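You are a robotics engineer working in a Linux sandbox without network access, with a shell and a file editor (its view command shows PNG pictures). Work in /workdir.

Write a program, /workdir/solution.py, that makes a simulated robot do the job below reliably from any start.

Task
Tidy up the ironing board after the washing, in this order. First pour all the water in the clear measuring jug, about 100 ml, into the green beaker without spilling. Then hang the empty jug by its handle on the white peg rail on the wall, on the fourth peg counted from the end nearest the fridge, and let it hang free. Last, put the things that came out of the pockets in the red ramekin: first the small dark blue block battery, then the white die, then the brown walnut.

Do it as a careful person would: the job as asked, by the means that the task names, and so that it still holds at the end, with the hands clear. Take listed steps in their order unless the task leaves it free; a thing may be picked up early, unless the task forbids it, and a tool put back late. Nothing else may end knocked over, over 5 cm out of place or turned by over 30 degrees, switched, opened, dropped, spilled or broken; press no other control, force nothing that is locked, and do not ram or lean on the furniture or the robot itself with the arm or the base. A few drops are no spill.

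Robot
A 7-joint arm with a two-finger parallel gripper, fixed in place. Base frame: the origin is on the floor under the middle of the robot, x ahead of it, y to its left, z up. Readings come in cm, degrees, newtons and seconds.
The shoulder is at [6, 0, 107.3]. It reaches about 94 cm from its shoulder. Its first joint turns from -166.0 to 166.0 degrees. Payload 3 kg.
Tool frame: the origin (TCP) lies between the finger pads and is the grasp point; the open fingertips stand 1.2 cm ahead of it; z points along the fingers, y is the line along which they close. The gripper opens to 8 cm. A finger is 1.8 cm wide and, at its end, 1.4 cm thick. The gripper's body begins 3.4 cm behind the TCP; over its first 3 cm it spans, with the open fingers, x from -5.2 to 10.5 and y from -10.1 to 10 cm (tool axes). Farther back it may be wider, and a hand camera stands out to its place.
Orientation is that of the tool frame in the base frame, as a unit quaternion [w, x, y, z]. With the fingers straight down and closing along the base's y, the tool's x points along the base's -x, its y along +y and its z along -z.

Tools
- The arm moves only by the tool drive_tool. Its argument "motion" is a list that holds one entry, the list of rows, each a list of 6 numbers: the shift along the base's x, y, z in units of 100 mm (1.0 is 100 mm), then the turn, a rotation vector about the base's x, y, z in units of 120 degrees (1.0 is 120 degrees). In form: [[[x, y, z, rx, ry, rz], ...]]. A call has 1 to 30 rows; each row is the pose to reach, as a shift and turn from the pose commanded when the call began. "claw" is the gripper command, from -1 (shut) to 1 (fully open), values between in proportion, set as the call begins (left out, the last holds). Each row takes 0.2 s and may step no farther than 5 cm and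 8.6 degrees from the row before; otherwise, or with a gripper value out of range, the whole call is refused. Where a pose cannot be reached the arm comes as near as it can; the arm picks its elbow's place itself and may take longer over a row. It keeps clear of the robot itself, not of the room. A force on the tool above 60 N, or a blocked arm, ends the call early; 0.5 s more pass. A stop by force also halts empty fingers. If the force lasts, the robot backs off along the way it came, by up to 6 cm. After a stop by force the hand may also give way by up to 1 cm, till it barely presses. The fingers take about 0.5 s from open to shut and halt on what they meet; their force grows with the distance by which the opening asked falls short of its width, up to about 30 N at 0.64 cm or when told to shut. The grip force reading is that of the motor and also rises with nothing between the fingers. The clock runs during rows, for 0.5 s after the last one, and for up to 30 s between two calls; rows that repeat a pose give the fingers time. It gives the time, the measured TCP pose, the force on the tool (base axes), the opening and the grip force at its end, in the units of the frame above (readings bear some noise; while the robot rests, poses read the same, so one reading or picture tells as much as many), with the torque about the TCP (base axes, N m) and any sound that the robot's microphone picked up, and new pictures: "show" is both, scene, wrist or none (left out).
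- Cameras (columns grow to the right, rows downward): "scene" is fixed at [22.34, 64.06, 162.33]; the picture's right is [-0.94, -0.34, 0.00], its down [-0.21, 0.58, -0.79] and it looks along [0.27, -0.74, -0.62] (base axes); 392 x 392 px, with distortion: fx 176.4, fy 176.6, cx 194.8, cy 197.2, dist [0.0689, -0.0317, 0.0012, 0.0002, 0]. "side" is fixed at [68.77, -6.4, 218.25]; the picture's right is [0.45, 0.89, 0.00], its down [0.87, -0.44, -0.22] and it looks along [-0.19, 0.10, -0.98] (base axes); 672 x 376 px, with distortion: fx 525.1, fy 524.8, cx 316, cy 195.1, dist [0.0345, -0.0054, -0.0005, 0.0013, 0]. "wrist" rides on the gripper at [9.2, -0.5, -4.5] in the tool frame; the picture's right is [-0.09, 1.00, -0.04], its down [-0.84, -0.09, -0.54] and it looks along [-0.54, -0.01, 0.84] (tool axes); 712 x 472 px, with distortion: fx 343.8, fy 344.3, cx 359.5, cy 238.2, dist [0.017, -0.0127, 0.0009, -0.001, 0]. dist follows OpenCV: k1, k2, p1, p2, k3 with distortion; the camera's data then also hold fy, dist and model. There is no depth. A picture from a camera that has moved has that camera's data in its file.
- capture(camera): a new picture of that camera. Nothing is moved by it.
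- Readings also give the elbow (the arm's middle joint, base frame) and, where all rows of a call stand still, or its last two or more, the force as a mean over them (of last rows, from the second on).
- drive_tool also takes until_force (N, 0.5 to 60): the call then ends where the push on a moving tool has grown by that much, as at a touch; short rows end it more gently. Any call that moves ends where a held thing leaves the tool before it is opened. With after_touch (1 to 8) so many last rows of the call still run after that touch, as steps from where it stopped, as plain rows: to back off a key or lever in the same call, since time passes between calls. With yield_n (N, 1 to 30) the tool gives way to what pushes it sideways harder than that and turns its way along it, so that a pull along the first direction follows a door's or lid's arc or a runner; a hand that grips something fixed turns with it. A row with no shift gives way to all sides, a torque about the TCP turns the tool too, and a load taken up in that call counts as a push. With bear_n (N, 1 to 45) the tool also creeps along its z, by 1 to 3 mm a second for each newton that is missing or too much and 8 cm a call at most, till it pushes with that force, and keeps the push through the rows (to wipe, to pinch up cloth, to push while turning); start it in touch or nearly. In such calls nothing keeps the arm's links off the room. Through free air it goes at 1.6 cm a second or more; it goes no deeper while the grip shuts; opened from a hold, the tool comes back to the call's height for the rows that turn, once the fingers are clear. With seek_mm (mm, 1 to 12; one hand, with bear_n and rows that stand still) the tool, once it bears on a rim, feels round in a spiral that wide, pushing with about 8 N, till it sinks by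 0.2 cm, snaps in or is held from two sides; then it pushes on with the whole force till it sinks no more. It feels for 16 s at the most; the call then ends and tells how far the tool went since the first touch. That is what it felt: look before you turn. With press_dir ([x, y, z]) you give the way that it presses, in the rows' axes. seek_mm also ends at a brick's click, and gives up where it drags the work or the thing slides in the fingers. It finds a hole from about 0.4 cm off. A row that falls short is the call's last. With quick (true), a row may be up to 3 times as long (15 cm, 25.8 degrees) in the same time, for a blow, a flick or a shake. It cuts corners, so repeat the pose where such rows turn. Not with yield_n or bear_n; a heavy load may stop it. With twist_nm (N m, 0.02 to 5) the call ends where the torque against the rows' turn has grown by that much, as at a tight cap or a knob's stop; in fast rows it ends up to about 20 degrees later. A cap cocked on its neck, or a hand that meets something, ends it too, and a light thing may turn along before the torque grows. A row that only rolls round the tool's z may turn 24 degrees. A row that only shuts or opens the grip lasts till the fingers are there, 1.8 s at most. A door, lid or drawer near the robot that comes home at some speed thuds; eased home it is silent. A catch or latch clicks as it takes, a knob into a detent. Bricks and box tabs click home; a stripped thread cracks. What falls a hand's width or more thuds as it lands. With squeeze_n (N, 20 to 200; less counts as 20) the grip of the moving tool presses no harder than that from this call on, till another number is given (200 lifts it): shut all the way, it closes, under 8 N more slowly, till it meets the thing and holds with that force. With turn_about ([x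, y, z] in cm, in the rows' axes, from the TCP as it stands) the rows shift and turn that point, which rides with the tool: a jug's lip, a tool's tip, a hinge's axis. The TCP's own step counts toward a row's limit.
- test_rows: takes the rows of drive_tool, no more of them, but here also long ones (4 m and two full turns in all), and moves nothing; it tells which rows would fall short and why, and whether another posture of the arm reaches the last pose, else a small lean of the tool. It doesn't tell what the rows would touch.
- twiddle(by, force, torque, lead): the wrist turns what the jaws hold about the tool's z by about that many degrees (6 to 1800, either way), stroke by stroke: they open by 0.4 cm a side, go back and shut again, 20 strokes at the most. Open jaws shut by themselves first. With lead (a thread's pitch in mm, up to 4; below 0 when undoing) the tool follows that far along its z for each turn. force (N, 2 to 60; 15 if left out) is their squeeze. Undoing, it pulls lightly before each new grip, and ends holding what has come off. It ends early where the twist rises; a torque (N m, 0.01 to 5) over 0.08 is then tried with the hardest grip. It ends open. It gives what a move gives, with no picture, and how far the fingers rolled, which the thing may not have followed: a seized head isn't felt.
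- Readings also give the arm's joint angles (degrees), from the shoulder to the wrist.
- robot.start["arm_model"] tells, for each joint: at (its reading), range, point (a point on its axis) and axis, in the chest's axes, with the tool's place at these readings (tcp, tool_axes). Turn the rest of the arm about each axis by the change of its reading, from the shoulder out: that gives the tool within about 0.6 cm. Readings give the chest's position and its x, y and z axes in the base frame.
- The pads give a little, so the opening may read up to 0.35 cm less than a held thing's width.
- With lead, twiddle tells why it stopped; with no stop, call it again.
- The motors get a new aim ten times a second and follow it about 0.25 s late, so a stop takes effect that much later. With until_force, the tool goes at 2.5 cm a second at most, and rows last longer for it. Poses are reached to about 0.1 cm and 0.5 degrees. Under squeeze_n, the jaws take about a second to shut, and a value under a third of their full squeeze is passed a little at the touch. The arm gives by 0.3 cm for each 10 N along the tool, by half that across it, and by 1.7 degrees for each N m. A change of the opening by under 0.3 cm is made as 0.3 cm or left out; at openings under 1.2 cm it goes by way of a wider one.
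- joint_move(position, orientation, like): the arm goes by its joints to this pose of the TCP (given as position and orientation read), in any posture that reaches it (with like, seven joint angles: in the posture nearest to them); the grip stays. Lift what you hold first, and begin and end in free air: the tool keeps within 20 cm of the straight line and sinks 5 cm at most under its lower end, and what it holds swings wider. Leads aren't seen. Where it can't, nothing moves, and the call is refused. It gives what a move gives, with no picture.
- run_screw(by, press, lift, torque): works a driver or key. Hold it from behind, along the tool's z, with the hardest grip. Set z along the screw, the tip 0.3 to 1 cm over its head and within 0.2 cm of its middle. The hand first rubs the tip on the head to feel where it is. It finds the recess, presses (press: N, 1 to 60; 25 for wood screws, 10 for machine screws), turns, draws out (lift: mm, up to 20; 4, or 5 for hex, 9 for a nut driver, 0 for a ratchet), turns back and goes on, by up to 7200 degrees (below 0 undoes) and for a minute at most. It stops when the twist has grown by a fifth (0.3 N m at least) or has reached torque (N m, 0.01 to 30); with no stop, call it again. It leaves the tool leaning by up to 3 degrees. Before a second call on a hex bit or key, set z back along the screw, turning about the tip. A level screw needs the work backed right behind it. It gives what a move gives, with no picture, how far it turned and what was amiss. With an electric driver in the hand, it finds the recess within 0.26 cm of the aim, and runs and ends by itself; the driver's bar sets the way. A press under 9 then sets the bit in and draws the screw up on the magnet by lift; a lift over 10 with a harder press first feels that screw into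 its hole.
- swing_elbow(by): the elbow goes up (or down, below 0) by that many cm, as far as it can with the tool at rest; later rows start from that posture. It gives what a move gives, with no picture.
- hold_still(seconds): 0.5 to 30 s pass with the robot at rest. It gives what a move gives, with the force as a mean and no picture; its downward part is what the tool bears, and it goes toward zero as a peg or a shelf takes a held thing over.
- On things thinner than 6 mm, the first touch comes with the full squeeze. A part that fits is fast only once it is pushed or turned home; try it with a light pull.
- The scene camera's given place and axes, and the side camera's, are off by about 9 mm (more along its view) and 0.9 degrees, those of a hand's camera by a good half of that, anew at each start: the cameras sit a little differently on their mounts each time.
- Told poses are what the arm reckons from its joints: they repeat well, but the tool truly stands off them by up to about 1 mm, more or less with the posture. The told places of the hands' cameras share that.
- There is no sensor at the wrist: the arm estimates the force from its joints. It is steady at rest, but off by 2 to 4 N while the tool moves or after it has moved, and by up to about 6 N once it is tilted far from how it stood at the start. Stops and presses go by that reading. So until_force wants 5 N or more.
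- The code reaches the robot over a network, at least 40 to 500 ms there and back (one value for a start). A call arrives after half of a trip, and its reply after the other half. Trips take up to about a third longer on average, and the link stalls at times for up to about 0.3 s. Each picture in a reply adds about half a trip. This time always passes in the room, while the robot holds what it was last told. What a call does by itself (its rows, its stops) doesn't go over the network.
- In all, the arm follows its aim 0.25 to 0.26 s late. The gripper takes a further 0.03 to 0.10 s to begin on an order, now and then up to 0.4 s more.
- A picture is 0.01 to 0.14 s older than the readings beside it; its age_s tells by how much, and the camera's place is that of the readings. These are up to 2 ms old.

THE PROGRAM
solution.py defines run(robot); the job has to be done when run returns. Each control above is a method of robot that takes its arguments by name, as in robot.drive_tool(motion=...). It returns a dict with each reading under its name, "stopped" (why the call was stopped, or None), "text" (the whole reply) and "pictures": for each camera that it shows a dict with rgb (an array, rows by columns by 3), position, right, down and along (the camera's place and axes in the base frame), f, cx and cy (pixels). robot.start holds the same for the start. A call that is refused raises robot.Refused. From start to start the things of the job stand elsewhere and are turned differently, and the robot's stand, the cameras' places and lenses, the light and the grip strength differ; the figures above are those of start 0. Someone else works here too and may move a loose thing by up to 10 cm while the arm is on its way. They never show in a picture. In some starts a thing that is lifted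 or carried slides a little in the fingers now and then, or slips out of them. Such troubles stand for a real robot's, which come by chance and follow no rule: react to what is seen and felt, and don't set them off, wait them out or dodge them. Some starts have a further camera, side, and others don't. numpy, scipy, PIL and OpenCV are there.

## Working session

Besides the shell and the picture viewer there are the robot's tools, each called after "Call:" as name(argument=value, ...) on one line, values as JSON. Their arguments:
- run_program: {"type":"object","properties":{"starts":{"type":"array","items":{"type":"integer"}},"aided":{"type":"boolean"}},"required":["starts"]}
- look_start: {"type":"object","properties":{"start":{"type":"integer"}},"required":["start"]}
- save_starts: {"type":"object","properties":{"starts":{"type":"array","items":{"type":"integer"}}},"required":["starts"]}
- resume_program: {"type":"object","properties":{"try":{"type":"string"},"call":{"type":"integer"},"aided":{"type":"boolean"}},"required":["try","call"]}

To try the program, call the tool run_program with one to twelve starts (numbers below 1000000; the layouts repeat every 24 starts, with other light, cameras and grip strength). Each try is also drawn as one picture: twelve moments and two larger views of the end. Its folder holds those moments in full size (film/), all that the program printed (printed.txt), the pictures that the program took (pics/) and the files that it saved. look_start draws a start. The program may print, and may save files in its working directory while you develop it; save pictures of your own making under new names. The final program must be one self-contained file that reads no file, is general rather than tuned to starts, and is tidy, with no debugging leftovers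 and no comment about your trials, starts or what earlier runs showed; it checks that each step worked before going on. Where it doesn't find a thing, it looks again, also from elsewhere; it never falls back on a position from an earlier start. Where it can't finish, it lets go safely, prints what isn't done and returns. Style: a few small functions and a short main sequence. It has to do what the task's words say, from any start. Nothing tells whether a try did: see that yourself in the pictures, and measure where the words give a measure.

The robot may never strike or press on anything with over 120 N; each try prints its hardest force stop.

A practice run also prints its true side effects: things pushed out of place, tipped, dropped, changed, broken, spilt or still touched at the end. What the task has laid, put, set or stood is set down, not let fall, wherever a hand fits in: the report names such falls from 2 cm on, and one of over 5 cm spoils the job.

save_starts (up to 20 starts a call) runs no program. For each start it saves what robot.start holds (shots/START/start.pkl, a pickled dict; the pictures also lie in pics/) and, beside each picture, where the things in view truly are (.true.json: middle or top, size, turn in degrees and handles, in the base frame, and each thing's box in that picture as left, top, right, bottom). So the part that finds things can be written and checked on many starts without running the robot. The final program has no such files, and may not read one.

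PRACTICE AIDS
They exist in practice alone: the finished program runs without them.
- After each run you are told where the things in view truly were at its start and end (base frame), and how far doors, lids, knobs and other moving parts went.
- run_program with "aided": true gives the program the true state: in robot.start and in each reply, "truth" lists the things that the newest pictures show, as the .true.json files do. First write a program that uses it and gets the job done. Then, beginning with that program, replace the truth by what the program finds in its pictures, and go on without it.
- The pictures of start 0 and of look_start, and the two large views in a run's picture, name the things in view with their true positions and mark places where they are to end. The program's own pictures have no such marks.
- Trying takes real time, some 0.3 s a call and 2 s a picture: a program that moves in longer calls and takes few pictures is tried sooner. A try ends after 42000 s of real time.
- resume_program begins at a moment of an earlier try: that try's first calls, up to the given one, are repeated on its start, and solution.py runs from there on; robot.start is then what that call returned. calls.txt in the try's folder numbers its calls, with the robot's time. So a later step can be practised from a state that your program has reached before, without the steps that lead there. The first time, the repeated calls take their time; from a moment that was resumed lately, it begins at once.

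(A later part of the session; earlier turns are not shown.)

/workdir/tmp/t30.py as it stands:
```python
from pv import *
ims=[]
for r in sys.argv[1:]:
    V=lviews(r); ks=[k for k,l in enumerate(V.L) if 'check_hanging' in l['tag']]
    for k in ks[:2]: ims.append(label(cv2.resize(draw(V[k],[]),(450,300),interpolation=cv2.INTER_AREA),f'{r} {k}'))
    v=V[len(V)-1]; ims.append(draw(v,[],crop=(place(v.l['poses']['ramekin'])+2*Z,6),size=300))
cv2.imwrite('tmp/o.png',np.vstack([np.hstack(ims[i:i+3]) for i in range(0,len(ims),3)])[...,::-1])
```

```bash
cd /workdir && cat dev/p7_job.py dev/wrap.py tmp/sum.sh tmp/ed.py
```

```text
# ---------------------------------------------------------------- pouring

JUG_LIP = np.array([-7.2, 0, 14.5])
POUR_LEANS = (30, 15)
HANG_LEANS = (-30,)


def pouring_ways(room):
    """Ways to tip the jug over the beaker from any side. They begin high up, with the beaker in view."""
    heading, ahead = combinations(np.arange(0, 360, 15), (5, 1))
    mouth = at(place(room.poses[BEAKER] @ BEAKER.middle @ BEAKER.middle)) @ turn(Z, heading)
    poses = [mouth @ shift(back, 0, above) @ turn(Y, -tilt) @ at(-JUG_LIP) for tilt, back, above in
             ((30, -ahead, 14), (55, 0.6, 3), (75, 0.6, 1.4), (102, 0.4, 1.4))]
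    return poses[:2], poses[2:], 1 - ahead / 5


def pour(room):
    room.locate(BEAKER)
    take_jug(room, pouring_ways, POUR_LEANS)
    way, tipping = approach(room, BEAKER, pouring_ways)
    move_held(room, way[-1], *tipping, step=0.3)
    check_grip(room)
    move_held(room, tipping[-1], step=0.3)
    room.arm.rest(2)
    withdraw(room)
    set_down(room, hanging_ways, HANG_LEANS)
    pose = room.locate(JUG)
    if JUG.holds_water(room.close_views[JUG][-1], pose):
        raise Trouble("there is still water in the jug")


def approach(room, vessel, ways):
    """Carry the held thing along the best way to a vessel, and anew if that is no longer there."""
    room.close_views.pop(vessel, None)
    for _ in range(4):
        seen = room.poses[vessel]
        way, ending = carry(room, f"the {vessel.name}", *ways(room))
        if room.still_there(vessel, seen, check_grip(room)):
            move_held(room, *way)
            room.way_out = way[::-1]
            if room.still_there(vessel, seen, check_grip(room)):
                return way, ending
            withdraw(room)
        elif room.poses[vessel] is seen:
            break
    raise Trouble(f"the {vessel.name} is not where it was seen")


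# ---------------------------------------------------------------- hanging

HANDLE_GAP = np.array([7.33, 0, 10.2])
HANDLE_CROOK = np.array([8.15, 0, 11.75])


def hanging_ways(room):
    """Ways to pass the handle over the peg's knob and rest it on the peg, and for the hand to leave.

    The jug is tipped as it will hang, with its mouth to either side and turned a little from the wall.
    """
    side, tilt, outward = combinations((-1, 1), (55, 61), (10, 16))
    tipped = turn(Z, 90 + side * (90 - outward)) @ turn(Y, -tilt)
    peg = room.rail @ PEG_PLACES[PEG_NUMBER - 1]
    before, near, through, seated = (
        peg @ shift(0, depth, PEG_SLOPE * depth) @ tipped @ at(-point)
        for depth, point in ((-11, HANDLE_GAP), (-4, HANDLE_GAP), (2.2, HANDLE_GAP), (2.4, HANDLE_CROOK)))
    below = peg @ shift(0, -15, -24) @ tipped @ turn(Y, tilt) @ at(-HANDLE_GAP)
    drawn = seated @ at(place(turn(Y, HANG_LEANS[0]) @ shift(z=5)))
    return [below, before], [near, through, seated, drawn, at(-10 * peg[:3, 1]) @ drawn], np.zeros(len(side))


def hang(room):
    room.rail, _ = RAIL.fit(room.rail_views, room.rail, (0.2, 0.2, 0.2, 0, 0, 0.3, 0.005), (1, 1))
    take_jug(room, hanging_ways, HANG_LEANS)
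    way, (near, through, seated, *leaving) = carry(room, "the peg", *hanging_ways(room))
    move_held(room, *way, near)
    room.way_out = [near, *way[::-1]]
    thread(room, near, through)
    lower(room, seated, 1.2)
    let_go(room, 5.5, *leaving)
    check_hanging(room)


def thread(room, near, through):
    """Pass the handle over the knob, taking new aim whenever it butts against it."""
    for _ in range(3):
        check_grip(room)
        move_held(room, near, step=0.7)
        if room.arm.ease(through @ room.grasp, 9, 0.7):
            return check_grip(room)
        move_held(room, near, step=0.7)
    raise Trouble("the handle does not go over the peg")


def check_hanging(room):
    peg, released = room.rail @ PEG_PLACES[PEG_NUMBER - 1], room.poses[JUG]
    views = [room.look(place(released @ JUG.middle), 32, bearing(peg[:3, 1]) + swing, 70) for swing in (-25, 25)]
    depth, roll, yaw, tilt = combinations(np.arange(1.5, 6, 0.7), span(10, 5), span(15, 5), span(10, 5))
    guesses = (peg @ shift(0, depth, PEG_SLOPE * depth) @ turn(Z, yaw) @ turn(X, roll) @ turn(Y, tilt) @
               attitude(inverse(peg) @ released) @ at(-HANDLE_CROOK))
    pose, score = JUG.fit(views, guesses, (0.3, 0.3, 0.3, 2, 2, 2, 0), (3, 2, 1))
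    if score < JUG.least:
        del room.poses[JUG]
        raise Trouble("the jug does not hang on the peg")
    room.fixtures["jug"] = [solid.carried(pose) for solid in JUG.bulk]
    room.put_away(JUG)


# ---------------------------------------------------------------- filling the ramekin

RAMEKIN_FLOOR = 0.6
RAMEKIN_SPOTS = disc(2.5, 0.25)
FINGER_BACK = [(0, 1.2), (0.7, 1.2), *np.linspace((1.4, 1.2), (2.6, -2.2), 7), (5, -3.2)]
RELEASE_PLAY = 0.6


def ground(room, points):
    """Below points, given from the ramekin's foot: the height of it or its contents, and the free floor around."""
    radius = length(points[..., :2])
    height, free = np.interp(radius, (3.25, 3.85), (RAMEKIN_FLOOR, 4.4)), 3.6 - radius
    for thing, pose in room.contents.items():
        body = thing.bulk[0].carried(pose)
        distance = body.distance(points * (X + Y) + place(body.pose) * Z)
        top = 2 * place(body.pose)[2] - RAMEKIN_FLOOR + 0.2
        height, free = np.maximum(height, np.where(distance < 0.1, top, 0)), np.minimum(free, distance)
    return height, free


def lowest(room, shapes):
    """For clouds of points and the places in the ramekin: the height at which each cloud comes to rest there."""
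    return np.stack([(ground(room, spot + shapes)[0] - shapes[..., 2]).max(1) for spot in RAMEKIN_SPOTS], 1)


def room_left(room, body):
    """The radius of the free floor that is left with a solid at each of the places in the ramekin."""
    return np.minimum(body.distance(RAMEKIN_SPOTS - RAMEKIN_SPOTS[:, None]), ground(room, RAMEKIN_SPOTS)[1]).max(1)


def stowing_ways(room):
    """Ways to bring the held thing deep into the ramekin, where it leaves the most room for the next."""
    thing, foot = room.held, place(room.poses[RAMEKIN])
    leans = np.vstack([0 * Z, ring(11, 0, 9)[1:], ring(21, 0, 13)[1:], ring(31, 0, 9)[1:]])
    tools = (turn(leans)[:, None] @ turn(Z, np.arange(0, 360, 20)) @ FINGERS_DOWN).reshape(-1, 4, 4)
    spins = attitude(tools @ inverse(room.grasp)) @ inverse(thing.middle)
    hand = np.array([(x, side * ((room.held_width + RELEASE_PLAY) / 2 + y), z)
                     for x in (-0.9, 0, 0.9) for side in (-1, 1) for y, z in FINGER_BACK])
    rests = lowest(room, apply(spins, hull(thing, 0.5)[:, :3]))
    heights = np.maximum(rests, lowest(room, apply(spins @ room.grasp, hand)))
    ups, middle = (spins @ inverse(room.poses[thing]))[:, :3, 2], place(room.poses[thing] @ thing.middle)[2] - foot[2]
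    if thing is POCKET_THINGS[-1]:
        falls, costs = heights - rests, 3 * rests
    else:
        falls, landed = heights - RAMEKIN_FLOOR - middle, at(-middle * ups * (X + Y)) @ spins
        costs = -12 * np.array([room_left(room, thing.bulk[0].carried(pose)) for pose in landed])
        costs += 20 * (rests - RAMEKIN_FLOOR - middle > 1.6)
    costs += 0.7 * falls + 8 * np.maximum(falls - 1.7, 0)
    spot, tilts = costs.argmin(1), np.degrees(np.arccos(ups[:, 2].clip(-1, 1)))
    heights = heights[np.arange(len(spot)), spot]
    poses = at(foot + RAMEKIN_SPOTS[spot]) @ shift(z=heights) @ spins
    costs = costs.min(1) + tilts / 50 + (thing is BATTERY) * np.maximum(tilts - 22, 0) / 2
    pose, height = combinations(np.arange(len(poses)), (8, 13, 20))
    ways = [shift(z=z - heights[pose]) @ poses[pose] for z in (height, 8)]
    return ways, [poses[pose]], costs[pose] + np.abs(height - 13) / 8, [RAMEKIN]


def stow(room, thing):
    if not lies_inside(room, thing):
        take(room, thing)
        way, (pose,) = approach(room, RAMEKIN, stowing_ways)
        lower(room, pose, 1.5)
        let_go(room, RELEASE_PLAY, way[-1])
        if not lies_inside(room, thing):
            raise Trouble(f"the {thing.name} is not in the ramekin")
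    room.put_away(thing)


def lies_inside(room, thing):
    """Look into the ramekin: note how its contents lie, and tell whether the thing is among them."""
    foot = at(place(room.locate(RAMEKIN)))
    for inside in [*room.contents, *room.lifted & {thing}]:
        pose, score = inside.search(room.close_views[RAMEKIN][-1:], foot @ at(disc(2.5, 0.5) + RAMEKIN_FLOOR * Z))
        if score > 0.26:
            room.contents[inside] = inverse(foot) @ pose
    return thing in room.contents


# ---------------------------------------------------------------- the job

POCKET_THINGS = [BATTERY, DIE, WALNUT]


def survey(room):
    room.find_board()
    room.find_things()
    room.find_rail()


def attempt(step, *arguments):
    try:
        step(*arguments)
    except Trouble as trouble:
        print(f"Trouble: {trouble}.")
        return False
    return True


def persist(room, step, *arguments):
    """Try a step a few times, with the hand cleared after each failure; tell whether it worked."""
    for _ in range(4):
        if attempt(step, room, *arguments):
            return True
        if not any(attempt(stand_back, room) for _ in range(3)):
            break
    return False


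def run(robot):
    room = Room(robot)
    steps = [("finding the things", survey), ("pouring the water", pour), ("hanging up the jug", hang)]
    steps += [(f"putting the {thing.name} in the ramekin", stow, thing) for thing in POCKET_THINGS]
    while steps and persist(room, *steps[0][1:]):
        steps.pop(0)
    print("Not done: " + ", ".join(step[0] for step in steps) + "." if steps else "All done.")


# ---- recorder (development only)
import pickle,time,sys,traceback
np.set_printoptions(precision=2,suppress=True,linewidth=200)
_run=run
def run(robot):
    f=open('log.txt','w'); log=[]; R=[]; G=globals()
    def say(*a): print(f"{R[0].arm.reading['t']:6.1f}" if R else '',*a,file=f,flush=True)
    def stack(): return '/'.join(x.name for x in traceback.extract_stack()[:-2] if x.name in NAMES)
    NAMES='find_board find_things find_rail pour hang stow take set_down approach thread locate check_hanging lies_inside stand_back still_there pick_up carry lower let_go withdraw'.split()
    init=Room.__init__
    def _init(s,r): init(s,r); R.append(s)
    Room.__init__=_init
    class Spy:
        def __init__(s): s.n=0; s.start=robot.start; s.Refused=robot.Refused
        def __getattr__(s,k):
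            def call(**a):
                s.n+=1
                try: r=getattr(robot,k)(**a)
                except robot.Refused as e: say('   refused',k,str(e)[:150]); raise
                if k=='capture': s.last=r; return r
                sound=[l for l in r['text'].split('\n') if any(w in l.lower() for w in ('sound','heard','thud','click'))]
                if r['stopped'] or sound or 'until_force' in a or a.get('claw')==-1 or np.linalg.norm(r['force'])>9:
                    say(f'   #{s.n}',stack(),k,{x:a[x] for x in a if x in('until_force','claw')},'F',r['force'],'M',r['moment'],'w',r['grip_width'],r['stopped'] or '',*sound)
                return r
            return call
    spy=Spy(); snap=Room.snap
    def _snap(s):
        before=dict(s.poses); v=snap(s); r=spy.last
        log.append(dict(tag=stack(),call=spy.n,cam='wrist',pic=r['pictures']['wrist'],truth={t['name']:t for t in r.get('truth',[])},state={k:x for k,x in s.arm.reading.items() if k not in('pictures','truth')},
                        poses={t.name:p for t,p in before.items()},held=s.held and s.held.name,grasp=s.grasp,board=s.board,rail=s.rail,cal=s.calibration.correction))
        v.n=len(log)-1
        for t,p in before.items():
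            if s.poses.get(t) is not p: say(f'v{v.n} MOVED',t.name,place(p),'->',place(s.poses[t]) if t in s.poses else None)
        return v
    Room.snap=_snap
    def hook(owner,name,show):
        old=owner[name] if owner is G else getattr(owner,name)
        def new(*a,**k): r=old(*a,**k); show(r,*a); return r
        owner.__setitem__(name,new) if owner is G else setattr(owner,name,new)
    def err(t,v,p):
        T=[x for k,x in log[getattr(v,'n',-1)]['truth'].items() if k.endswith(t.name)] if log else []
        return '' if not T else f"err {place(p@t.middle@shift(1.45*(t is JUG)))-T[0]['centre']}"
    hook(Thing,'search',lambda r,t,v,*a: say(f"v{getattr(v[-1],'n',len(log))} x{len(v)}",t.name,place(r[0]),f'{bearing(r[0][:3,0]):.0f} s {r[1]:.2f} c {t.colouring(v,r[0][None])[0]:.2f}',err(t,v[-1],r[0])))
    hook(G,'fit_board',lambda r,*a: say('board',place(r[0]),f'{r[1]:.2f}'))
    hook(G,'fit_rail',lambda r,v,b: say('rail',place(inverse(b)@r[0]),f'{r[1]:.2f}',PEG.score(v,r[0]@PEG_PLACES)))
    hook(G,'cheapest',lambda r,c,w: say('way',w,f'{c[r]:.1f}'))
    hook(Arm,'travel',lambda r,a,p,c,s,w: ('view' not in w or np.abs(a.joints-p[r]).max()>15) and say('travel',w,f'{c[r]:.1f}',a.joints.round(),'off',np.abs(a.joints-p[r]).max().round()))
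    hook(Arm,'reached',lambda r,a,p: r or say(f'   #{spy.n} SHORT',stack(),*difference(a.pose,p),a.joints))
    hook(Room,'still_there',lambda r,s,t,p,v: say(f'v{v.n} still',t.name,r,f'shown {t.shown(v,p):.2f} sees {s.sees(t,v):.2f}'))
    hook(Room,'follow',lambda r,s,t,v: r and say(f'FOLLOWED',t.name,place(s.poses[t])))
    cg=check_grip
    def _cg(room):
        g=room.grasp; r=cg(room)
        T=[x for k,x in log[-1]['truth'].items() if k.endswith(room.held.name)]
        e=T and (apply(inverse(room.carried),np.array([T[0]['centre'],*T[0].get('handles',[])[:1]]))-([(1.45,0,7.25),(9.5,0,8)] if room.held is JUG else place(room.held.middle))).ravel()
        say(f'v{len(log)-1} grip',stack(),*[x.round(1) for x in difference(np.eye(4),inverse(room.grasp)@g)],'err',e)
        return r
    G['check_grip']=_cg
    G['print']=lambda *a,**k: __builtins__['print'](*a,**k) if isinstance(__builtins__,dict) else __builtins__.print(*a,**k)
    P=G['print']
    def _print(*a,**k):
        P(*a,**k)
        if 'file' not in k: say('PRINT',*a)
    G['print']=_print
    try: _run(spy)
    except Exception: traceback.print_exc(file=f); P(traceback.format_exc()[-300:])
    import resource; say('cpu',round(time.process_time()),'MB',resource.getrusage(0).ru_maxrss//1000)
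    pickle.dump(log,open('log.pkl','wb'))
#!/bin/bash
# sum.sh NNN : short digest of the logs of a run
for d in /workdir/runs/$1_start*; do echo "== ${d##*/} $(tail -1 $d/log.txt)"; python3 - $d <<'P'
import sys,re,numpy as np
for l in open(sys.argv[1]+'/log.txt'):
    l=re.sub(r' +',' ',l.rstrip()); A=[np.array(x.split(),float) for x in re.findall(r'\[([-\d\. ]+)\]',l)]
    if ' grip ' in l:
        if np.abs(A[0]).max()>.45 or np.abs(A[1]).max()>3 or len(A)>2 and np.abs(A[2][[0,2,-3,-1]]).max()>.4: print(l[:150])
    elif 'SHORT' in l:
        if 'set_down/lower' not in l or abs(A[0][2]+1.2)>.7: print(l[:90])
    elif re.search(r'PRINT(?! All)|MOVED|FOLL|thud|Error|still \w+ False',l): print(l[:150])
    elif ' still ' in l:
        sh,se=float(l.split()[-3]),float(l.split()[-1])
        if se<(.35 if 'jug' in l else .22) and sh>.25 or sh<.25 and 'beaker' not in l: print(l)
P
done
def sub(f,a,b):
    f='/workdir/dev/'+f+'.py'; s=open(f).read(); assert s.count(a)==1,(f,a,s.count(a)); open(f,'w').write(s.replace(a,b))
def cut(f,a,b,new):
    f='/workdir/dev/'+f+'.py'; s=open(f).read(); i=s.index(a); j=s.index(b,i) if b else len(s); open(f,'w').write(s[:i]+new+s[j:])
```

```bash
cd /workdir && grep -n "battery" runs/016_start7/log.txt | head -5; awk '$1>290' runs/016_start7/log.txt | grep -E "grip|SHORT|PRINT|lower|way " | cut -c1-190 | head -50; cat tmp/pv.py; cat tmp/t38.py
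```

```text
6:  27.1 v6 x4 battery [48.2  35.52 87.29] 114 s 0.52 c 0.95 err [ 0.1   0.02 -0.11]
46: 259.9 v36 x2 battery [48.07 35.43 87.29] 114 s 0.40 c 0.95 err [-0.03 -0.07 -0.11]
47: 261.7 travel the battery 1.8 [ 36.   8.   4. 125.  -1.  47. -73.] off 1.0
48: 263.3 v37 x1 battery [48.08 35.49 87.29] 114 s 0.58 c 0.96 err [-0.02 -0.01 -0.11]
49: 263.3 v37 still battery True shown 1.00 sees 0.57
 292.6 v41 grip stand_back/set_down [0. 0. 0.] [0. 0. 0.] err [-0.01 -0.01 -0.57]
 294.8 v42 grip stand_back/set_down [0. 0. 0.] [0. 0. 0.] err [-0.    0.01 -0.59]
 294.8    #140 stand_back/set_down/lower drive_tool {'until_force': 7} F [-1.2, -0.3, 2.0] M [-0.02, 0.18, -0.05] w 1.59 stopped in row 6: the force on the tool changed by as much as was ask
 296.6    #140 SHORT stand_back/set_down/lower [-0.08 -0.02 -1.89] [ 0.01  0.16 -0.09] [ 31.3  35.2   3.5  93.1  -2.7  51.7 -48.2]
 337.4 v49 grip stow/take/pick_up [0. 0. 0.] [0. 0. 0.] err [ 0.02  0.01 -0.68]
 337.4 way the ramekin -23.4
 346.3 v50 grip stow/approach [0. 0. 0.] [0. 0. 0.] err [-0.06 -0.02 -0.65]
 348.5 v51 grip stow/approach [0. 0. 0.] [0. 0. 0.] err [ 0.03 -0.02 -0.65]
 348.5    #173 stow/lower drive_tool {'until_force': 7} F [-0.1, -0.6, 0.0] M [0.18, 0.23, -0.06] w 1.56 stopped in row 7: the force on the tool changed by as much as was asked; the commande
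 351.0    #173 SHORT stow/lower [ 0.03 -0.12 -2.44] [0.05 0.16 0.08] [ 47.8  54.9  -8.2  55.9 -15.1  64.1 -10.5]
 351.0 PRINT Trouble: the battery did not get down to its place.
 354.7 way set the battery down 33.1
 358.8 v52 grip stand_back/set_down [0. 0. 0.] [0. 0. 0.] err [ 0.01  0.01 -0.7 ]
 360.9 v53 grip stand_back/set_down [0. 0. 0.] [0. 0. 0.] err [-0.02 -0.01 -0.69]
 360.9    #180 stand_back/set_down/lower drive_tool {'until_force': 7} F [-0.1, 0.2, 1.5] M [-0.01, 0.19, -0.02] w 1.56 stopped in row 5: the force on the tool changed by as much as was aske
 362.7    #180 SHORT stand_back/set_down/lower [-0.02  0.01 -2.04] [-0.09 -0.24  0.  ] [ 31.3  35.    3.4  93.   -2.2  52.1 -48.8]
 399.9 v60 grip stow/take/pick_up [0. 0. 0.] [ 0.  0. -0.] err [-0.07  0.    0.1 ]
 399.9 way the ramekin -23.4
 409.2 v61 grip stow/approach [0. 0. 0.] [ 0.  0. -0.] err [-0.07 -0.07  0.11]
 411.4 v62 grip stow/approach [0. 0. 0.] [ 0.  0. -0.] err [-0.09 -0.01  0.03]
 411.4    #213 stow/lower drive_tool {'until_force': 7} F [-1.0, 0.4, -0.4] M [0.11, 0.17, -0.21] w 1.61 
 451.5 v69 grip stow/take/pick_up [-0.  0.  0.] [0. 0. 0.] err [-0.04 -0.02  0.1 ]
 451.5 way the ramekin -15.7
 463.8 v70 grip stow/approach [-0.  0.  0.] [0. 0. 0.] err [0.01 0.04 0.02]
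 466.0 v71 grip stow/approach [-0.  0.  0.] [0. 0. 0.] err [-0.02  0.03  0.06]
 466.0    #245 stow/lower drive_tool {'until_force': 7} F [-1.4, 0.9, 1.0] M [-0.08, 0.07, 0.03] w 1.59 
 505.0 v78 grip stow/take/pick_up [0. 0. 0.] [-0.  0. -0.] err [ 0.11 -0.04  0.15]
 505.0 way the ramekin 12.4
 514.5 v79 grip stow/approach [0. 0. 0.] [-0.  0. -0.] err [ 0.02 -0.03  0.12]
 516.6 v80 grip stow/approach [0. 0. 0.] [-0.  0. -0.] err [ 0.06 -0.02  0.11]
 516.6    #274 stow/lower drive_tool {'until_force': 7} F [-0.4, -0.3, 0.7] M [-0.12, 0.04, 0.04] w 2.78 
 534.9 PRINT All done.
"""pv.py run n n n ... : whole views with believed outlines"""
from com import *
TH={t.name:t for t in THINGS}
def lviews(run):
    L=load(run); V=[]
    class Lazy:
        def __len__(s): return len(L)
        def __getitem__(s,i):
            l=L[i]
            if 'v' not in l:
                cal=Calibration(); cal.correction=l['cal']; v=l['v']=View(l['pic'],tp(l['state']),l['state']['grip_width'],cal); v.l=l; v.n=i; v.tag=l['tag']
                v.truth={k.split()[-1]:t for k,t in l['truth'].items()}
                if l['board'] is not None: v.balance(l['board'])
            return l['v']
    z=Lazy(); z.L=L; return z
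def save(ims,cols,f='tmp/o.png'):
    ims=ims+[ims[0]*0]*(-len(ims)%cols); cv2.imwrite(f,np.vstack([np.hstack(ims[i:i+cols]) for i in range(0,len(ims),cols)])[...,::-1])
if __name__=='__main__':
    ims=[]
    for a in sys.argv[1:]:
        if 'start' in a: V=lviews(a); r=a; continue
        v=V[int(a)]; l=v.l
        im=draw(v,[(TH[k],p) if k!=l['held'] else (TH[k],v.tool@inverse(l['grasp'])) for k,p in l['poses'].items()])
        ims.append(label(cv2.resize(im,(600,400),interpolation=cv2.INTER_AREA),f"{r[4:]} v{a} {v.tag}"))
    save(ims,2 if len(ims)<5 else 3)
from pv import *
for r in sys.argv[1:]:
    V=lviews(r); vs=[V[k] for k,l in enumerate(V.L) if 'check_hanging' in l['tag']][-2:]; l=vs[0].l; peg=l['rail']@PEG_PLACES[3]; p=l['poses']['jug']
    d,roll,yaw,tilt=combinations(np.arange(1.5,6,.7),span(10,5),span(15,5),span(10,5))
    G=peg@shift(0,d,PEG_SLOPE*d)@turn(Z,yaw)@turn(X,roll)@turn(Y,tilt)@attitude(inverse(peg)@p)@at(-HANDLE_CROOK)
    q,s=JUG.fit(vs,G,(.3,.3,.3,2,2,2,0),(3,2,1)); q=inverse(peg)@q; P=apply(q,np.vstack([ring(5.12+.06*z,z) for z in np.linspace(.3,14.4,15)]))
    up=P[P[:,2]>-5.8]; p=inverse(peg)@p
    print(r,round(s,2),'crook',apply(q,HANDLE_CROOK[None])[0],'wall max y',P[:,1].max().round(1),'plate',up[:,1].max().round(1),'y axis',q[:3,1],'released',p[:3,1],'centre',place(q@JUG.middle))
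```

Call:
run_program(starts=[18,19,20,21,22,23], aided=true)

```text
start 18: the program ran to its end; ended at 447 s after 206 calls; force stops 0; side effects: none; picture: runs/017_start18/film.png
truly, at the start (base frame, cm): measuring jug middle [46.4, 36.4, 94.2], turned -166.0 degrees; picnic beaker middle [33.7, 60.4, 91.7], turned -58.0 degrees; nine volt battery middle [53.9, 59.1, 88.2], turned 98.0 degrees; ramekin middle [70.0, 41.5, 89.1], turned 109.0 degrees; die middle [67.5, 33.4, 87.8], turned 162.0 degrees; walnut middle [79.5, 28.9, 88.4], turned 88.0 degrees
truly, at the end (base frame, cm): measuring jug middle [34.9, 64.1, 134.4], turned 19.0 degrees; picnic beaker middle [33.7, 60.4, 91.7], turned -58.0 degrees; nine volt battery middle [71.4, 40.8, 88.8], turned 59.0 degrees; ramekin middle [70.2, 41.4, 89.1], turned 106.0 degrees; die middle [70.4, 43.1, 88.4], turned -141.0 degrees; walnut middle [68.5, 41.5, 89.0], turned 108.0 degrees; dosing ball middle [77.3, 53.0, 89.7], turned -88.0 degrees; ironing board middle [56.5, 46.3, 42.9], turned 2.0 degrees
All done.

start 19: the program ran to its end; ended at 394 s after 198 calls; force stops 0; side effects: none; picture: runs/017_start19/film.png
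truly, at the start (base frame, cm): measuring jug middle [23.9, 45.5, 95.1], turned -171.0 degrees; picnic beaker middle [24.9, 60.0, 92.6], turned -131.0 degrees; nine volt battery middle [24.0, 32.5, 89.1], turned -36.0 degrees; ramekin middle [47.4, 45.0, 89.9], turned -15.0 degrees; die middle [54.0, 33.7, 88.7], turned 73.0 degrees; walnut middle [51.8, 50.4, 89.3], turned 33.0 degrees
truly, at the end (base frame, cm): measuring jug middle [40.8, 66.4, 135.2], turned 16.0 degrees; picnic beaker middle [24.9, 60.0, 92.6], turned -131.0 degrees; nine volt battery middle [49.0, 43.2, 89.7], turned -134.0 degrees; ramekin middle [48.4, 44.0, 89.9], turned -18.0 degrees; die middle [49.2, 45.9, 89.3], turned -48.0 degrees; walnut middle [46.6, 44.3, 89.9], turned -69.0 degrees; dosing ball middle [60.0, 53.5, 90.6], turned -90.0 degrees; ironing board middle [38.9, 47.7, 43.7], turned 0.0 degrees
All done.

start 20: the program ran to its end; ended at 467 s after 203 calls; force stops 0; side effects: none; picture: runs/017_start20/film.png
truly, at the start (base frame, cm): measuring jug middle [51.9, 31.8, 95.0], turned -150.0 degrees; picnic beaker middle [25.3, 44.8, 92.5], turned 126.0 degrees; nine volt battery middle [43.9, 18.0, 89.1], turned 121.0 degrees; ramekin middle [56.6, 8.5, 89.9], turned -78.0 degrees; die middle [79.1, 17.8, 88.6], turned 95.0 degrees; walnut middle [66.1, 16.3, 89.3], turned 171.0 degrees
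truly, at the end (base frame, cm): measuring jug middle [73.5, 30.4, 135.2], turned -35.0 degrees; picnic beaker middle [25.3, 44.8, 92.5], turned 126.0 degrees; nine volt battery middle [54.7, 9.6, 89.7], turned 52.0 degrees; ramekin middle [55.9, 8.7, 89.9], turned -79.0 degrees; die middle [54.9, 6.9, 89.2], turned 129.0 degrees; walnut middle [57.4, 7.9, 89.7], turned -173.0 degrees; dosing ball middle [74.3, 12.2, 90.5], turned -135.0 degrees; ironing board middle [55.2, 22.9, 43.7], turned -45.0 degrees
All done.

start 21: the program ran to its end; ended at 468 s after 206 calls; force stops 0; side effects: none; picture: runs/017_start21/film.png
truly, at the start (base frame, cm): measuring jug middle [41.2, 30.7, 94.7], turned -13.0 degrees; picnic beaker middle [13.2, 52.8, 92.2], turned -36.0 degrees; nine volt battery middle [60.8, 25.0, 88.7], turned -58.0 degrees; ramekin middle [57.8, 39.3, 89.6], turned 49.0 degrees; die middle [50.6, 47.7, 88.4], turned 134.0 degrees; walnut middle [66.1, 21.4, 88.9], turned -52.0 degrees
truly, at the end (base frame, cm): measuring jug middle [44.6, 60.2, 134.8], turned 7.0 degrees; picnic beaker middle [13.2, 52.8, 92.2], turned -36.0 degrees; nine volt battery middle [56.6, 40.1, 89.3], turned -113.0 degrees; ramekin middle [57.6, 39.5, 89.6], turned 50.0 degrees; die middle [57.4, 37.3, 89.0], turned 161.0 degrees; walnut middle [59.3, 40.1, 89.5], turned 97.0 degrees; dosing ball middle [70.8, 43.5, 90.2], turned -93.0 degrees; ironing board middle [49.5, 38.5, 43.4], turned -3.0 degrees
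All done.

start 22: the program ran to its end; ended at 693 s after 284 calls; force stops 0; side effects: none; picture: runs/017_start22/film.png
truly, at the start (base frame, cm): measuring jug middle [32.5, 58.3, 95.2], turned -44.0 degrees; picnic beaker middle [0.7, 68.8, 92.7], turned -11.0 degrees; nine volt battery middle [8.3, 52.2, 89.2], turned -42.0 degrees; ramekin middle [37.2, 29.4, 90.1], turned -26.0 degrees; die middle [31.9, 72.2, 88.9], turned 20.0 degrees; walnut middle [39.4, 36.8, 89.4], turned -62.0 degrees
truly, at the end (base frame, cm): measuring jug middle [51.8, 60.6, 135.2], turned 112.0 degrees; picnic beaker middle [0.7, 68.8, 92.7], turned -11.0 degrees; nine volt battery middle [36.2, 28.7, 89.8], turned -70.0 degrees; ramekin middle [37.6, 29.2, 90.1], turned -30.0 degrees; die middle [38.8, 27.5, 89.5], turned 116.0 degrees; walnut middle [38.2, 30.8, 90.3], turned 178.0 degrees; dosing ball middle [52.6, 43.5, 90.7], turned -128.0 degrees; ironing board middle [32.3, 51.8, 43.9], turned -38.0 degrees
Trouble: the arm did not get through (it fell short).
Trouble: the arm did not get through (it fell short).
All done.

start 23: the program ran to its end; ended at 384 s after 197 calls; force stops 0; side effects: none; picture: runs/017_start23/film.png
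truly, at the start (base frame, cm): measuring jug middle [54.5, 44.3, 95.2], turned 6.0 degrees; picnic beaker middle [32.9, 50.2, 92.7], turned 119.0 degrees; nine volt battery middle [52.5, 34.0, 89.3], turned -79.0 degrees; ramekin middle [84.3, 30.7, 90.1], turned 80.0 degrees; die middle [52.9, 58.1, 88.8], turned -44.0 degrees; walnut middle [70.9, 38.7, 89.5], turned 32.0 degrees
truly, at the end (base frame, cm): measuring jug middle [43.7, 64.6, 135.2], turned 25.0 degrees; picnic beaker middle [32.9, 50.2, 92.7], turned 119.0 degrees; nine volt battery middle [85.8, 31.4, 89.9], turned -55.0 degrees; ramekin middle [84.4, 30.6, 90.1], turned 80.0 degrees; die middle [84.4, 28.5, 89.4], turned -98.0 degrees; walnut middle [83.0, 30.8, 90.1], turned 5.0 degrees; dosing ball middle [85.7, 49.5, 90.7], turned -93.0 degrees; ironing board middle [64.4, 44.6, 43.9], turned -3.0 degrees
All done.
```

```bash
cd /workdir; tmp/sum.sh 017; python3 tmp/t38.py 017_start18 017_start19 017_start20 017_start21 017_start22 017_start23; python3 tmp/t30.py 017_start18 017_start19 017_start22 017_start23
```

```text
== 017_start18  446.1 cpu 83 MB 409
 116.7 v19 still beaker True shown 0.31 sees 0.16
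== 017_start19  393.4 cpu 83 MB 414
 103.2 v19 still beaker True shown 0.41 sees 0.21
== 017_start20  466.6 cpu 86 MB 417
 391.5 #162 SHORT stow/lower [ 0.01 0.02 -0.39] [ 0.33 -0.07 0.04] [ 5. 10.1 5. 128.2 -9.6
== 017_start21  467.4 cpu 87 MB 415
 124.4 v19 still beaker True shown 0.31 sees 0.14
== 017_start22  692.5 cpu 123 MB 439
 149.3 #65 SHORT pour/approach [-3.09 3.12 -8.51] [17.32 17.25 0.64] [ 86.5 53.1 15.7 27.1
 149.3 PRINT Trouble: the arm did not get through (it fell short).
 163.4 v20 grip stand_back/set_down [-0. 0. 0.1] [-2. -0.4 -0.3] err [-0.03 -0.13 -0.43 -0.08 0.01 -0.44]
 276.3 #108 SHORT pour/set_down/carry [ 30.16 -12.88 0.19] [-15.09 -26.5 30.66] [ 94. 52.9
 276.3 PRINT Trouble: the arm did not get through (it fell short).
== 017_start23  383.7 cpu 79 MB 416
017_start18 0.61 crook [-0.1   2.5  -0.37] wall max y 9.1 plate 6.9 y axis [-0.28  0.96 -0.  ] released [-0.28  0.96  0.  ] centre [-0.41  2.4  -9.67]
017_start19 0.54 crook [-0.25  2.98 -0.39] wall max y 9.0 plate 7.2 y axis [-0.27  0.96 -0.03] released [-0.28  0.96 -0.  ] centre [-0.71  2.53 -9.67]
017_start20 0.63 crook [ 0.01  2.51 -0.45] wall max y 8.5 plate 7.4 y axis [-0.17  0.99 -0.  ] released [-0.17  0.99  0.  ] centre [-0.49  2.38 -9.75]
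017_start21 0.66 crook [-0.12  2.44 -0.39] wall max y 8.5 plate 7.3 y axis [-0.18  0.98  0.  ] released [-0.17  0.99 -0.  ] centre [-0.59  2.4  -9.68]
017_start22 0.57 crook [ 0.1   4.14 -0.59] wall max y 9.3 plate 7.3 y axis [-0.36 -0.93  0.12] released [-0.27 -0.96 -0.  ] centre [ 0.74  2.71 -9.76]
017_start23 0.63 crook [-0.02  3.86 -0.56] wall max y 9.4 plate 7.3 y axis [-0.34  0.94 -0.1 ] released [-0.17  0.99  0.  ] centre [-0.46  2.75 -9.8 ]
```

View /workdir/runs/017_start22/film.png

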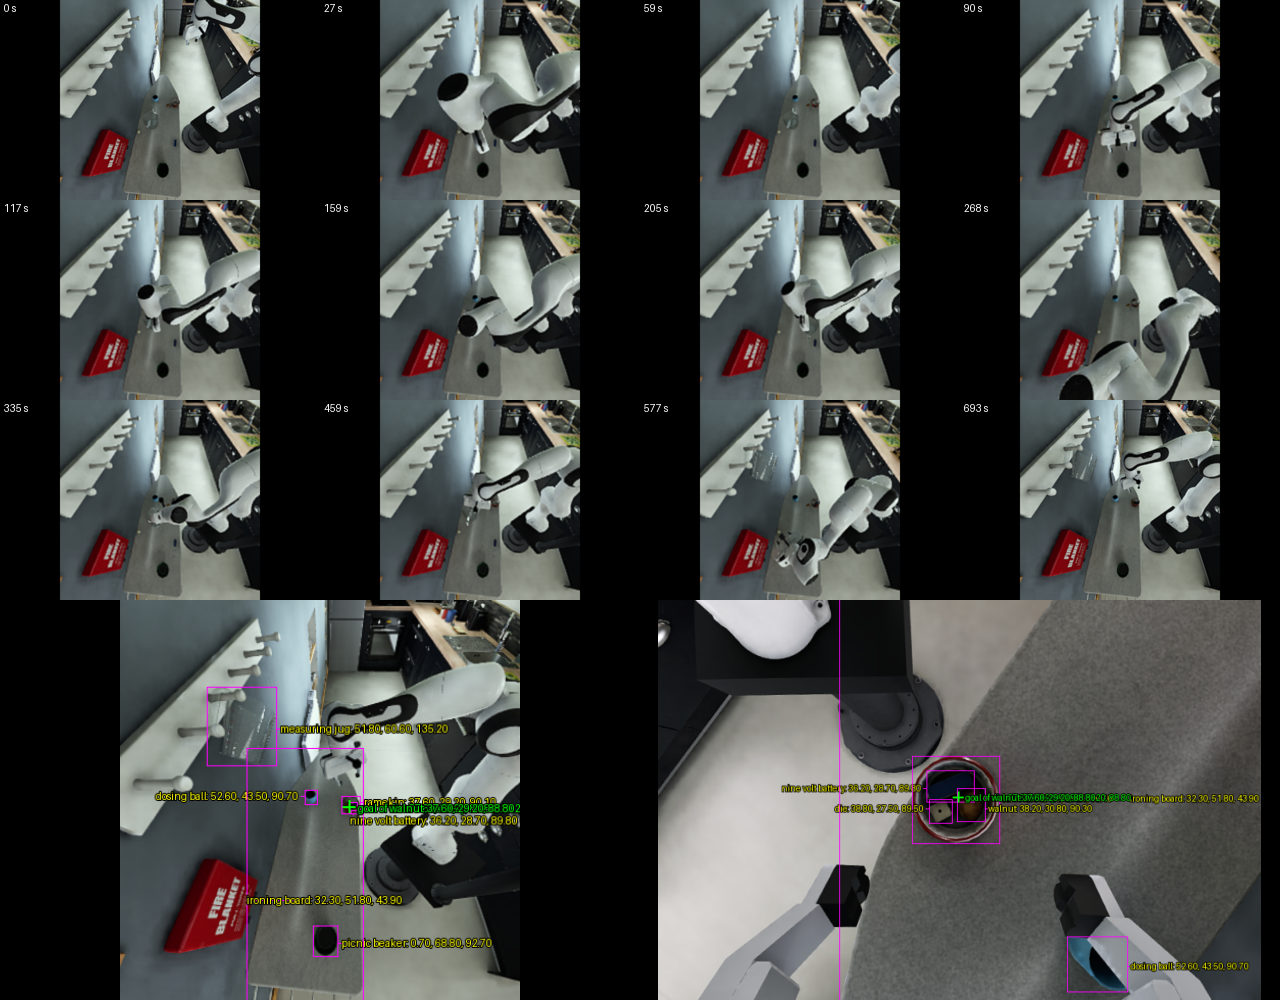

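```bash
cd /workdir && awk '$1>100 && $1<460' runs/017_start22/log.txt | cut -c1-260 | head -70; sed -n '62,67p;104,110p' runs/017_start22/calls.txt | cut -c1-300; ls runs/017_start22
```

```text
 108.8 v15 x3 jug [31.46 59.3  87.87] -44 s 0.76 c 0.72 err [ 0.01 -0.   -0.08]
 119.7 travel the jug 3.1 [ 66.   1.  -7. 122.  37.  53.  80.] off 1.0
 121.6 v16 x1 jug [31.52 59.22 87.87] -44 s 0.87 c 0.57 err [ 0.07 -0.09 -0.08]
 121.6 v16 still jug True shown 1.00 sees 0.86
 121.6    #58 pour/take/pick_up drive_tool {'until_force': 10} F [1.9, 2.4, -0.5] M [-0.23, 0.24, 0.08] w 4.0 
 126.9    #59 pour/take/pick_up drive_tool {'claw': -1.0} F [0.4, 1.8, 2.1] M [-0.07, -0.01, 0.03] w 0.5 
 130.8 v17 grip pour/take/pick_up [ 0.1 -0.1  0.2] [1.5 0.  0.1] err [-0.01  0.03  0.18  0.01  0.16  0.14]
 130.8 way the beaker 2.6
 145.9 v18 grip pour/approach [ 0.  -0.1 -0.4] [ 0.  -0.7 -0.9] err [-0.13  0.13 -0.19 -0.12  0.18 -0.29]
 145.9 v18 x1 beaker [ 0.45 68.88 87.87] -47 s 0.69 c 0.62 err [-0.25  0.08 -0.08]
 145.9 v18 still beaker True shown 1.00 sees 0.68
 149.3    #65 SHORT pour/approach [-3.09  3.12 -8.51] [17.32 17.25  0.64] [ 86.5  53.1  15.7  27.1  -9.4 103.5 -40.9]
 149.3 PRINT Trouble: the arm did not get through (it fell short).
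 151.2 way set the jug down 32.5
 159.3 v19 grip stand_back/set_down [ 0.1 -0.1 -0.1] [-0.2  1.  -0.3] err [ 0.04  0.11 -0.34  0.04  0.2  -0.32]
 163.4 v20 grip stand_back/set_down [-0.   0.   0.1] [-2.  -0.4 -0.3] err [-0.03 -0.13 -0.43 -0.08  0.01 -0.44]
 163.4    #71 stand_back/set_down/lower drive_tool {'until_force': 7} F [0.1, -2.9, -1.0] M [0.25, -0.06, 0.13] w 0.5 stopped in row 6: the force on the tool changed by as much as was asked; the commanded pose now lies on the row's line, as far along as the to
 167.3    #71 SHORT stand_back/set_down/lower [-0.04  0.04 -1.59] [ 0.69 -1.14  0.36] [ 79.5  16.8   0.  104.4 -22.6  80.3 -48.3]
 182.9 v22 x2 beaker [ 0.53 68.93 87.87] -43 s 0.62 c 0.72 err [-0.17  0.13 -0.08]
 196.3 v25 x3 jug [19.51 49.28 87.87] 137 s 0.76 c 0.89 err [ 0.06 -0.03 -0.08]
 207.4 travel the jug 2.5 [ 83.  18.  -0.  94. -22.  89. -51.] off 3.0
 209.3 v26 x1 jug [19.47 49.24 87.87] 137 s 0.80 c 0.96 err [ 0.01 -0.07 -0.08]
 209.3 v26 still jug True shown 1.00 sees 0.76
 209.3    #93 pour/take/pick_up drive_tool {'until_force': 10} F [0.9, -0.8, 1.6] M [0.06, 0.03, 0.07] w 4.0 
 214.8    #94 pour/take/pick_up drive_tool {'claw': -1.0} F [0.7, -0.6, 2.2] M [-0.18, 0.09, 0.08] w 0.5 
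 218.6 v27 grip pour/take/pick_up [ 0.2 -0.1  0.1] [-0.8  0.  -0.3] err [ 0.12 -0.18 -0.13  0.07  0.11 -0.18]
 218.6 way the beaker 2.0
 227.1 v28 grip pour/approach [-0.  -0.1 -0.1] [ 1.7 -1.1  0.3] err [-0.05  0.02 -0.17 -0.1   0.23 -0.24]
 227.1 v28 x1 beaker [ 0.46 68.85 87.87] -44 s 0.69 c 0.62 err [-0.24  0.05 -0.08]
 227.1 v28 still beaker True shown 1.00 sees 0.69
 232.3 v29 grip pour/approach [-0.   0.1  0.1] [-0.1  1.5  0.6] err [0.15 0.03 0.05 0.08 0.25 0.11]
 232.3 v29 x1 beaker [ 0.4  69.   87.87] -36 s 0.26 c 0.28 err [-0.3   0.2  -0.08]
 232.3 v29 still beaker True shown 0.38 sees 0.28
 248.9    #103 pour drive_tool {} F [5.4, 5.0, -5.3] M [0.04, 0.13, 0.52] w 0.5 
 254.7 v30 grip pour [-0.1 -0.   0.1] [ 0.4 -0.1 -0.1] err [0.11 0.03 0.12 0.1  0.26 0.1 ]
 268.4 way set the jug down 5.1
 276.3    #108 SHORT pour/set_down/carry [ 30.16 -12.88   0.19] [-15.09 -26.5   30.66] [ 94.   52.9  -9.5  26.9  10.8 103.1 -47. ]
 276.3 PRINT Trouble: the arm did not get through (it fell short).
 278.2 way set the jug down 32.6
 284.2 v31 grip stand_back/set_down [ 0.1 -0.1 -0.1] [-0.3  0.3  0.5] err [ 0.1   0.02  0.09 -0.    0.37  0.1 ]
 288.3 v32 grip stand_back/set_down [-0.   0.1 -0. ] [ 0.8 -0.4 -0.4] err [ 0.08  0.04  0.13 -0.    0.21  0.05]
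 288.3    #114 stand_back/set_down/lower drive_tool {'until_force': 7} F [0.8, -1.5, -0.9] M [0.16, 0.14, 0.1] w 0.5 stopped in row 7: the force on the tool changed by as much as was asked; the commanded pose now lies on the row's line, as far along as the too
 292.4    #114 SHORT stand_back/set_down/lower [-0.02  0.03 -1.24] [-0.25 -0.34 -0.53] [ 82.4  26.8 -11.2  93.  -27.4  65.6 -83.1]
 311.1 v34 x2 beaker [ 0.56 68.92 87.87] -41 s 0.62 c 0.69 err [-0.14  0.12 -0.08]
 324.5 v37 x3 jug [32.26 55.73 87.87] 168 s 0.75 c 0.57 err [ 0.04  0.02 -0.08]
 335.3 travel the jug 2.2 [ 63.  -2.  12. 124. -36.  58. -74.] off 14.0
 337.2 v38 x1 jug [32.19 55.64 87.87] 169 s 0.70 c 0.32 err [-0.03 -0.08 -0.08]
 337.2 v38 still jug True shown 1.00 sees 0.70
 337.2    #137 pour/take/pick_up drive_tool {'until_force': 10} F [-0.9, -0.2, 1.2] M [-0.16, -0.07, 0.08] w 3.97 
 342.7    #138 pour/take/pick_up drive_tool {'claw': -1.0} F [1.4, 0.7, 5.8] M [0.22, -0.02, -0.12] w 0.5 
 346.7 v39 grip pour/take/pick_up [0.1 0.1 0.1] [-1.2  0.2 -0.5] err [ 0.03 -0.08  0.23 -0.   -0.31  0.2 ]
 346.7 way the beaker 1.6
 354.9 v40 grip pour/approach [ 0.   0.1 -0.3] [0.  0.3 0.8] err [ 0.04 -0.15 -0.05  0.   -0.18 -0.07]
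 354.9 v40 x1 beaker [ 0.47 68.84 87.87] -49 s 0.65 c 0.61 err [-0.23  0.04 -0.08]
 354.9 v40 still beaker True shown 1.00 sees 0.64
 360.6 v41 grip pour/approach [-0.1 -0.   0. ] [-0.1  0.2  0.6] err [ 0.09 -0.08 -0.11  0.07 -0.07 -0.08]
 360.6 v41 x1 beaker [-4.68 71.83 87.87] -25 s 0.17 c 0.35 err [-5.38  3.03 -0.08]
 360.6 v41 still beaker True shown 0.31 sees 0.27
 382.1 v42 grip pour [ 0.1  0.1 -0. ] [ 0.4 -0.6 -0.3] err [ 0.06 -0.14 -0.15  0.04 -0.22 -0.25]
 395.3 way set the jug down 5.0
 411.8 v43 grip pour/set_down [-0.1 -0.1 -0. ] [-0.4  0.6  0.3] err [-0.02 -0.12 -0.07 -0.01 -0.1  -0.03]
 415.9 v44 grip pour/set_down [ 0.1 -0.1  0.2] [-0.5 -0.3 -1. ] err [ 0.08 -0.1   0.17  0.1  -0.23  0.12]
 415.9    #156 pour/set_down/lower drive_tool {'until_force': 7} F [0.1, -2.7, -1.8] M [0.01, 0.14, 0.1] w 0.5 stopped in row 6: the force on the tool changed by as much as was asked; the commanded pose now lies on the row's line, as far along as the tool got
 419.8    #156 SHORT pour/set_down/lower [-0.16  0.05 -1.22] [ 0.22 -0.26 -0.05] [ 62.4  15.    7.8 109.2 -34.2  67.1 -51.3]
 439.1 v47 x3 jug [38.   56.52 87.87] 137 s 0.70 c 0.44 err [ 0.03 -0.   -0.08]
 447.2 travel the jug 2.8 [ 60.   4.  -9. 117.  36.  59.  73.] off 3.0
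 449.1 v48 x1 jug [37.99 56.49 87.87] 138 s 0.83 c 0.29 err [ 0.02 -0.04 -0.08]
 449.1 v48 still jug True shown 1.00 sees 0.78
 449.1    #172 hang/take/pick_up drive_tool {'until_force': 10} F [3.4, 1.9, -0.3] M [-0.07, 0.32, 0.19] w 3.97 
 454.5    #173 hang/take/pick_up drive_tool {'claw': -1.0} F [4.2, 1.8, 0.3] M [0.03, 0.39, 0.21] w 0.5 
62 140.0 s drive_tool
63 145.9 s drive_tool
64 146.3 s capture
65 149.3 s drive_tool
66 151.2 s hold_still
67 159.3 s drive_tool
104 255.1 s capture
105 257.8 s drive_tool
106 260.7 s hold_still
107 268.4 s drive_tool
108 276.3 s drive_tool
109 278.2 s hold_still
110 284.2 s drive_tool
calls.txt
film
film.png
log.pkl
log.txt
pics
printed.txt
solution.py
```

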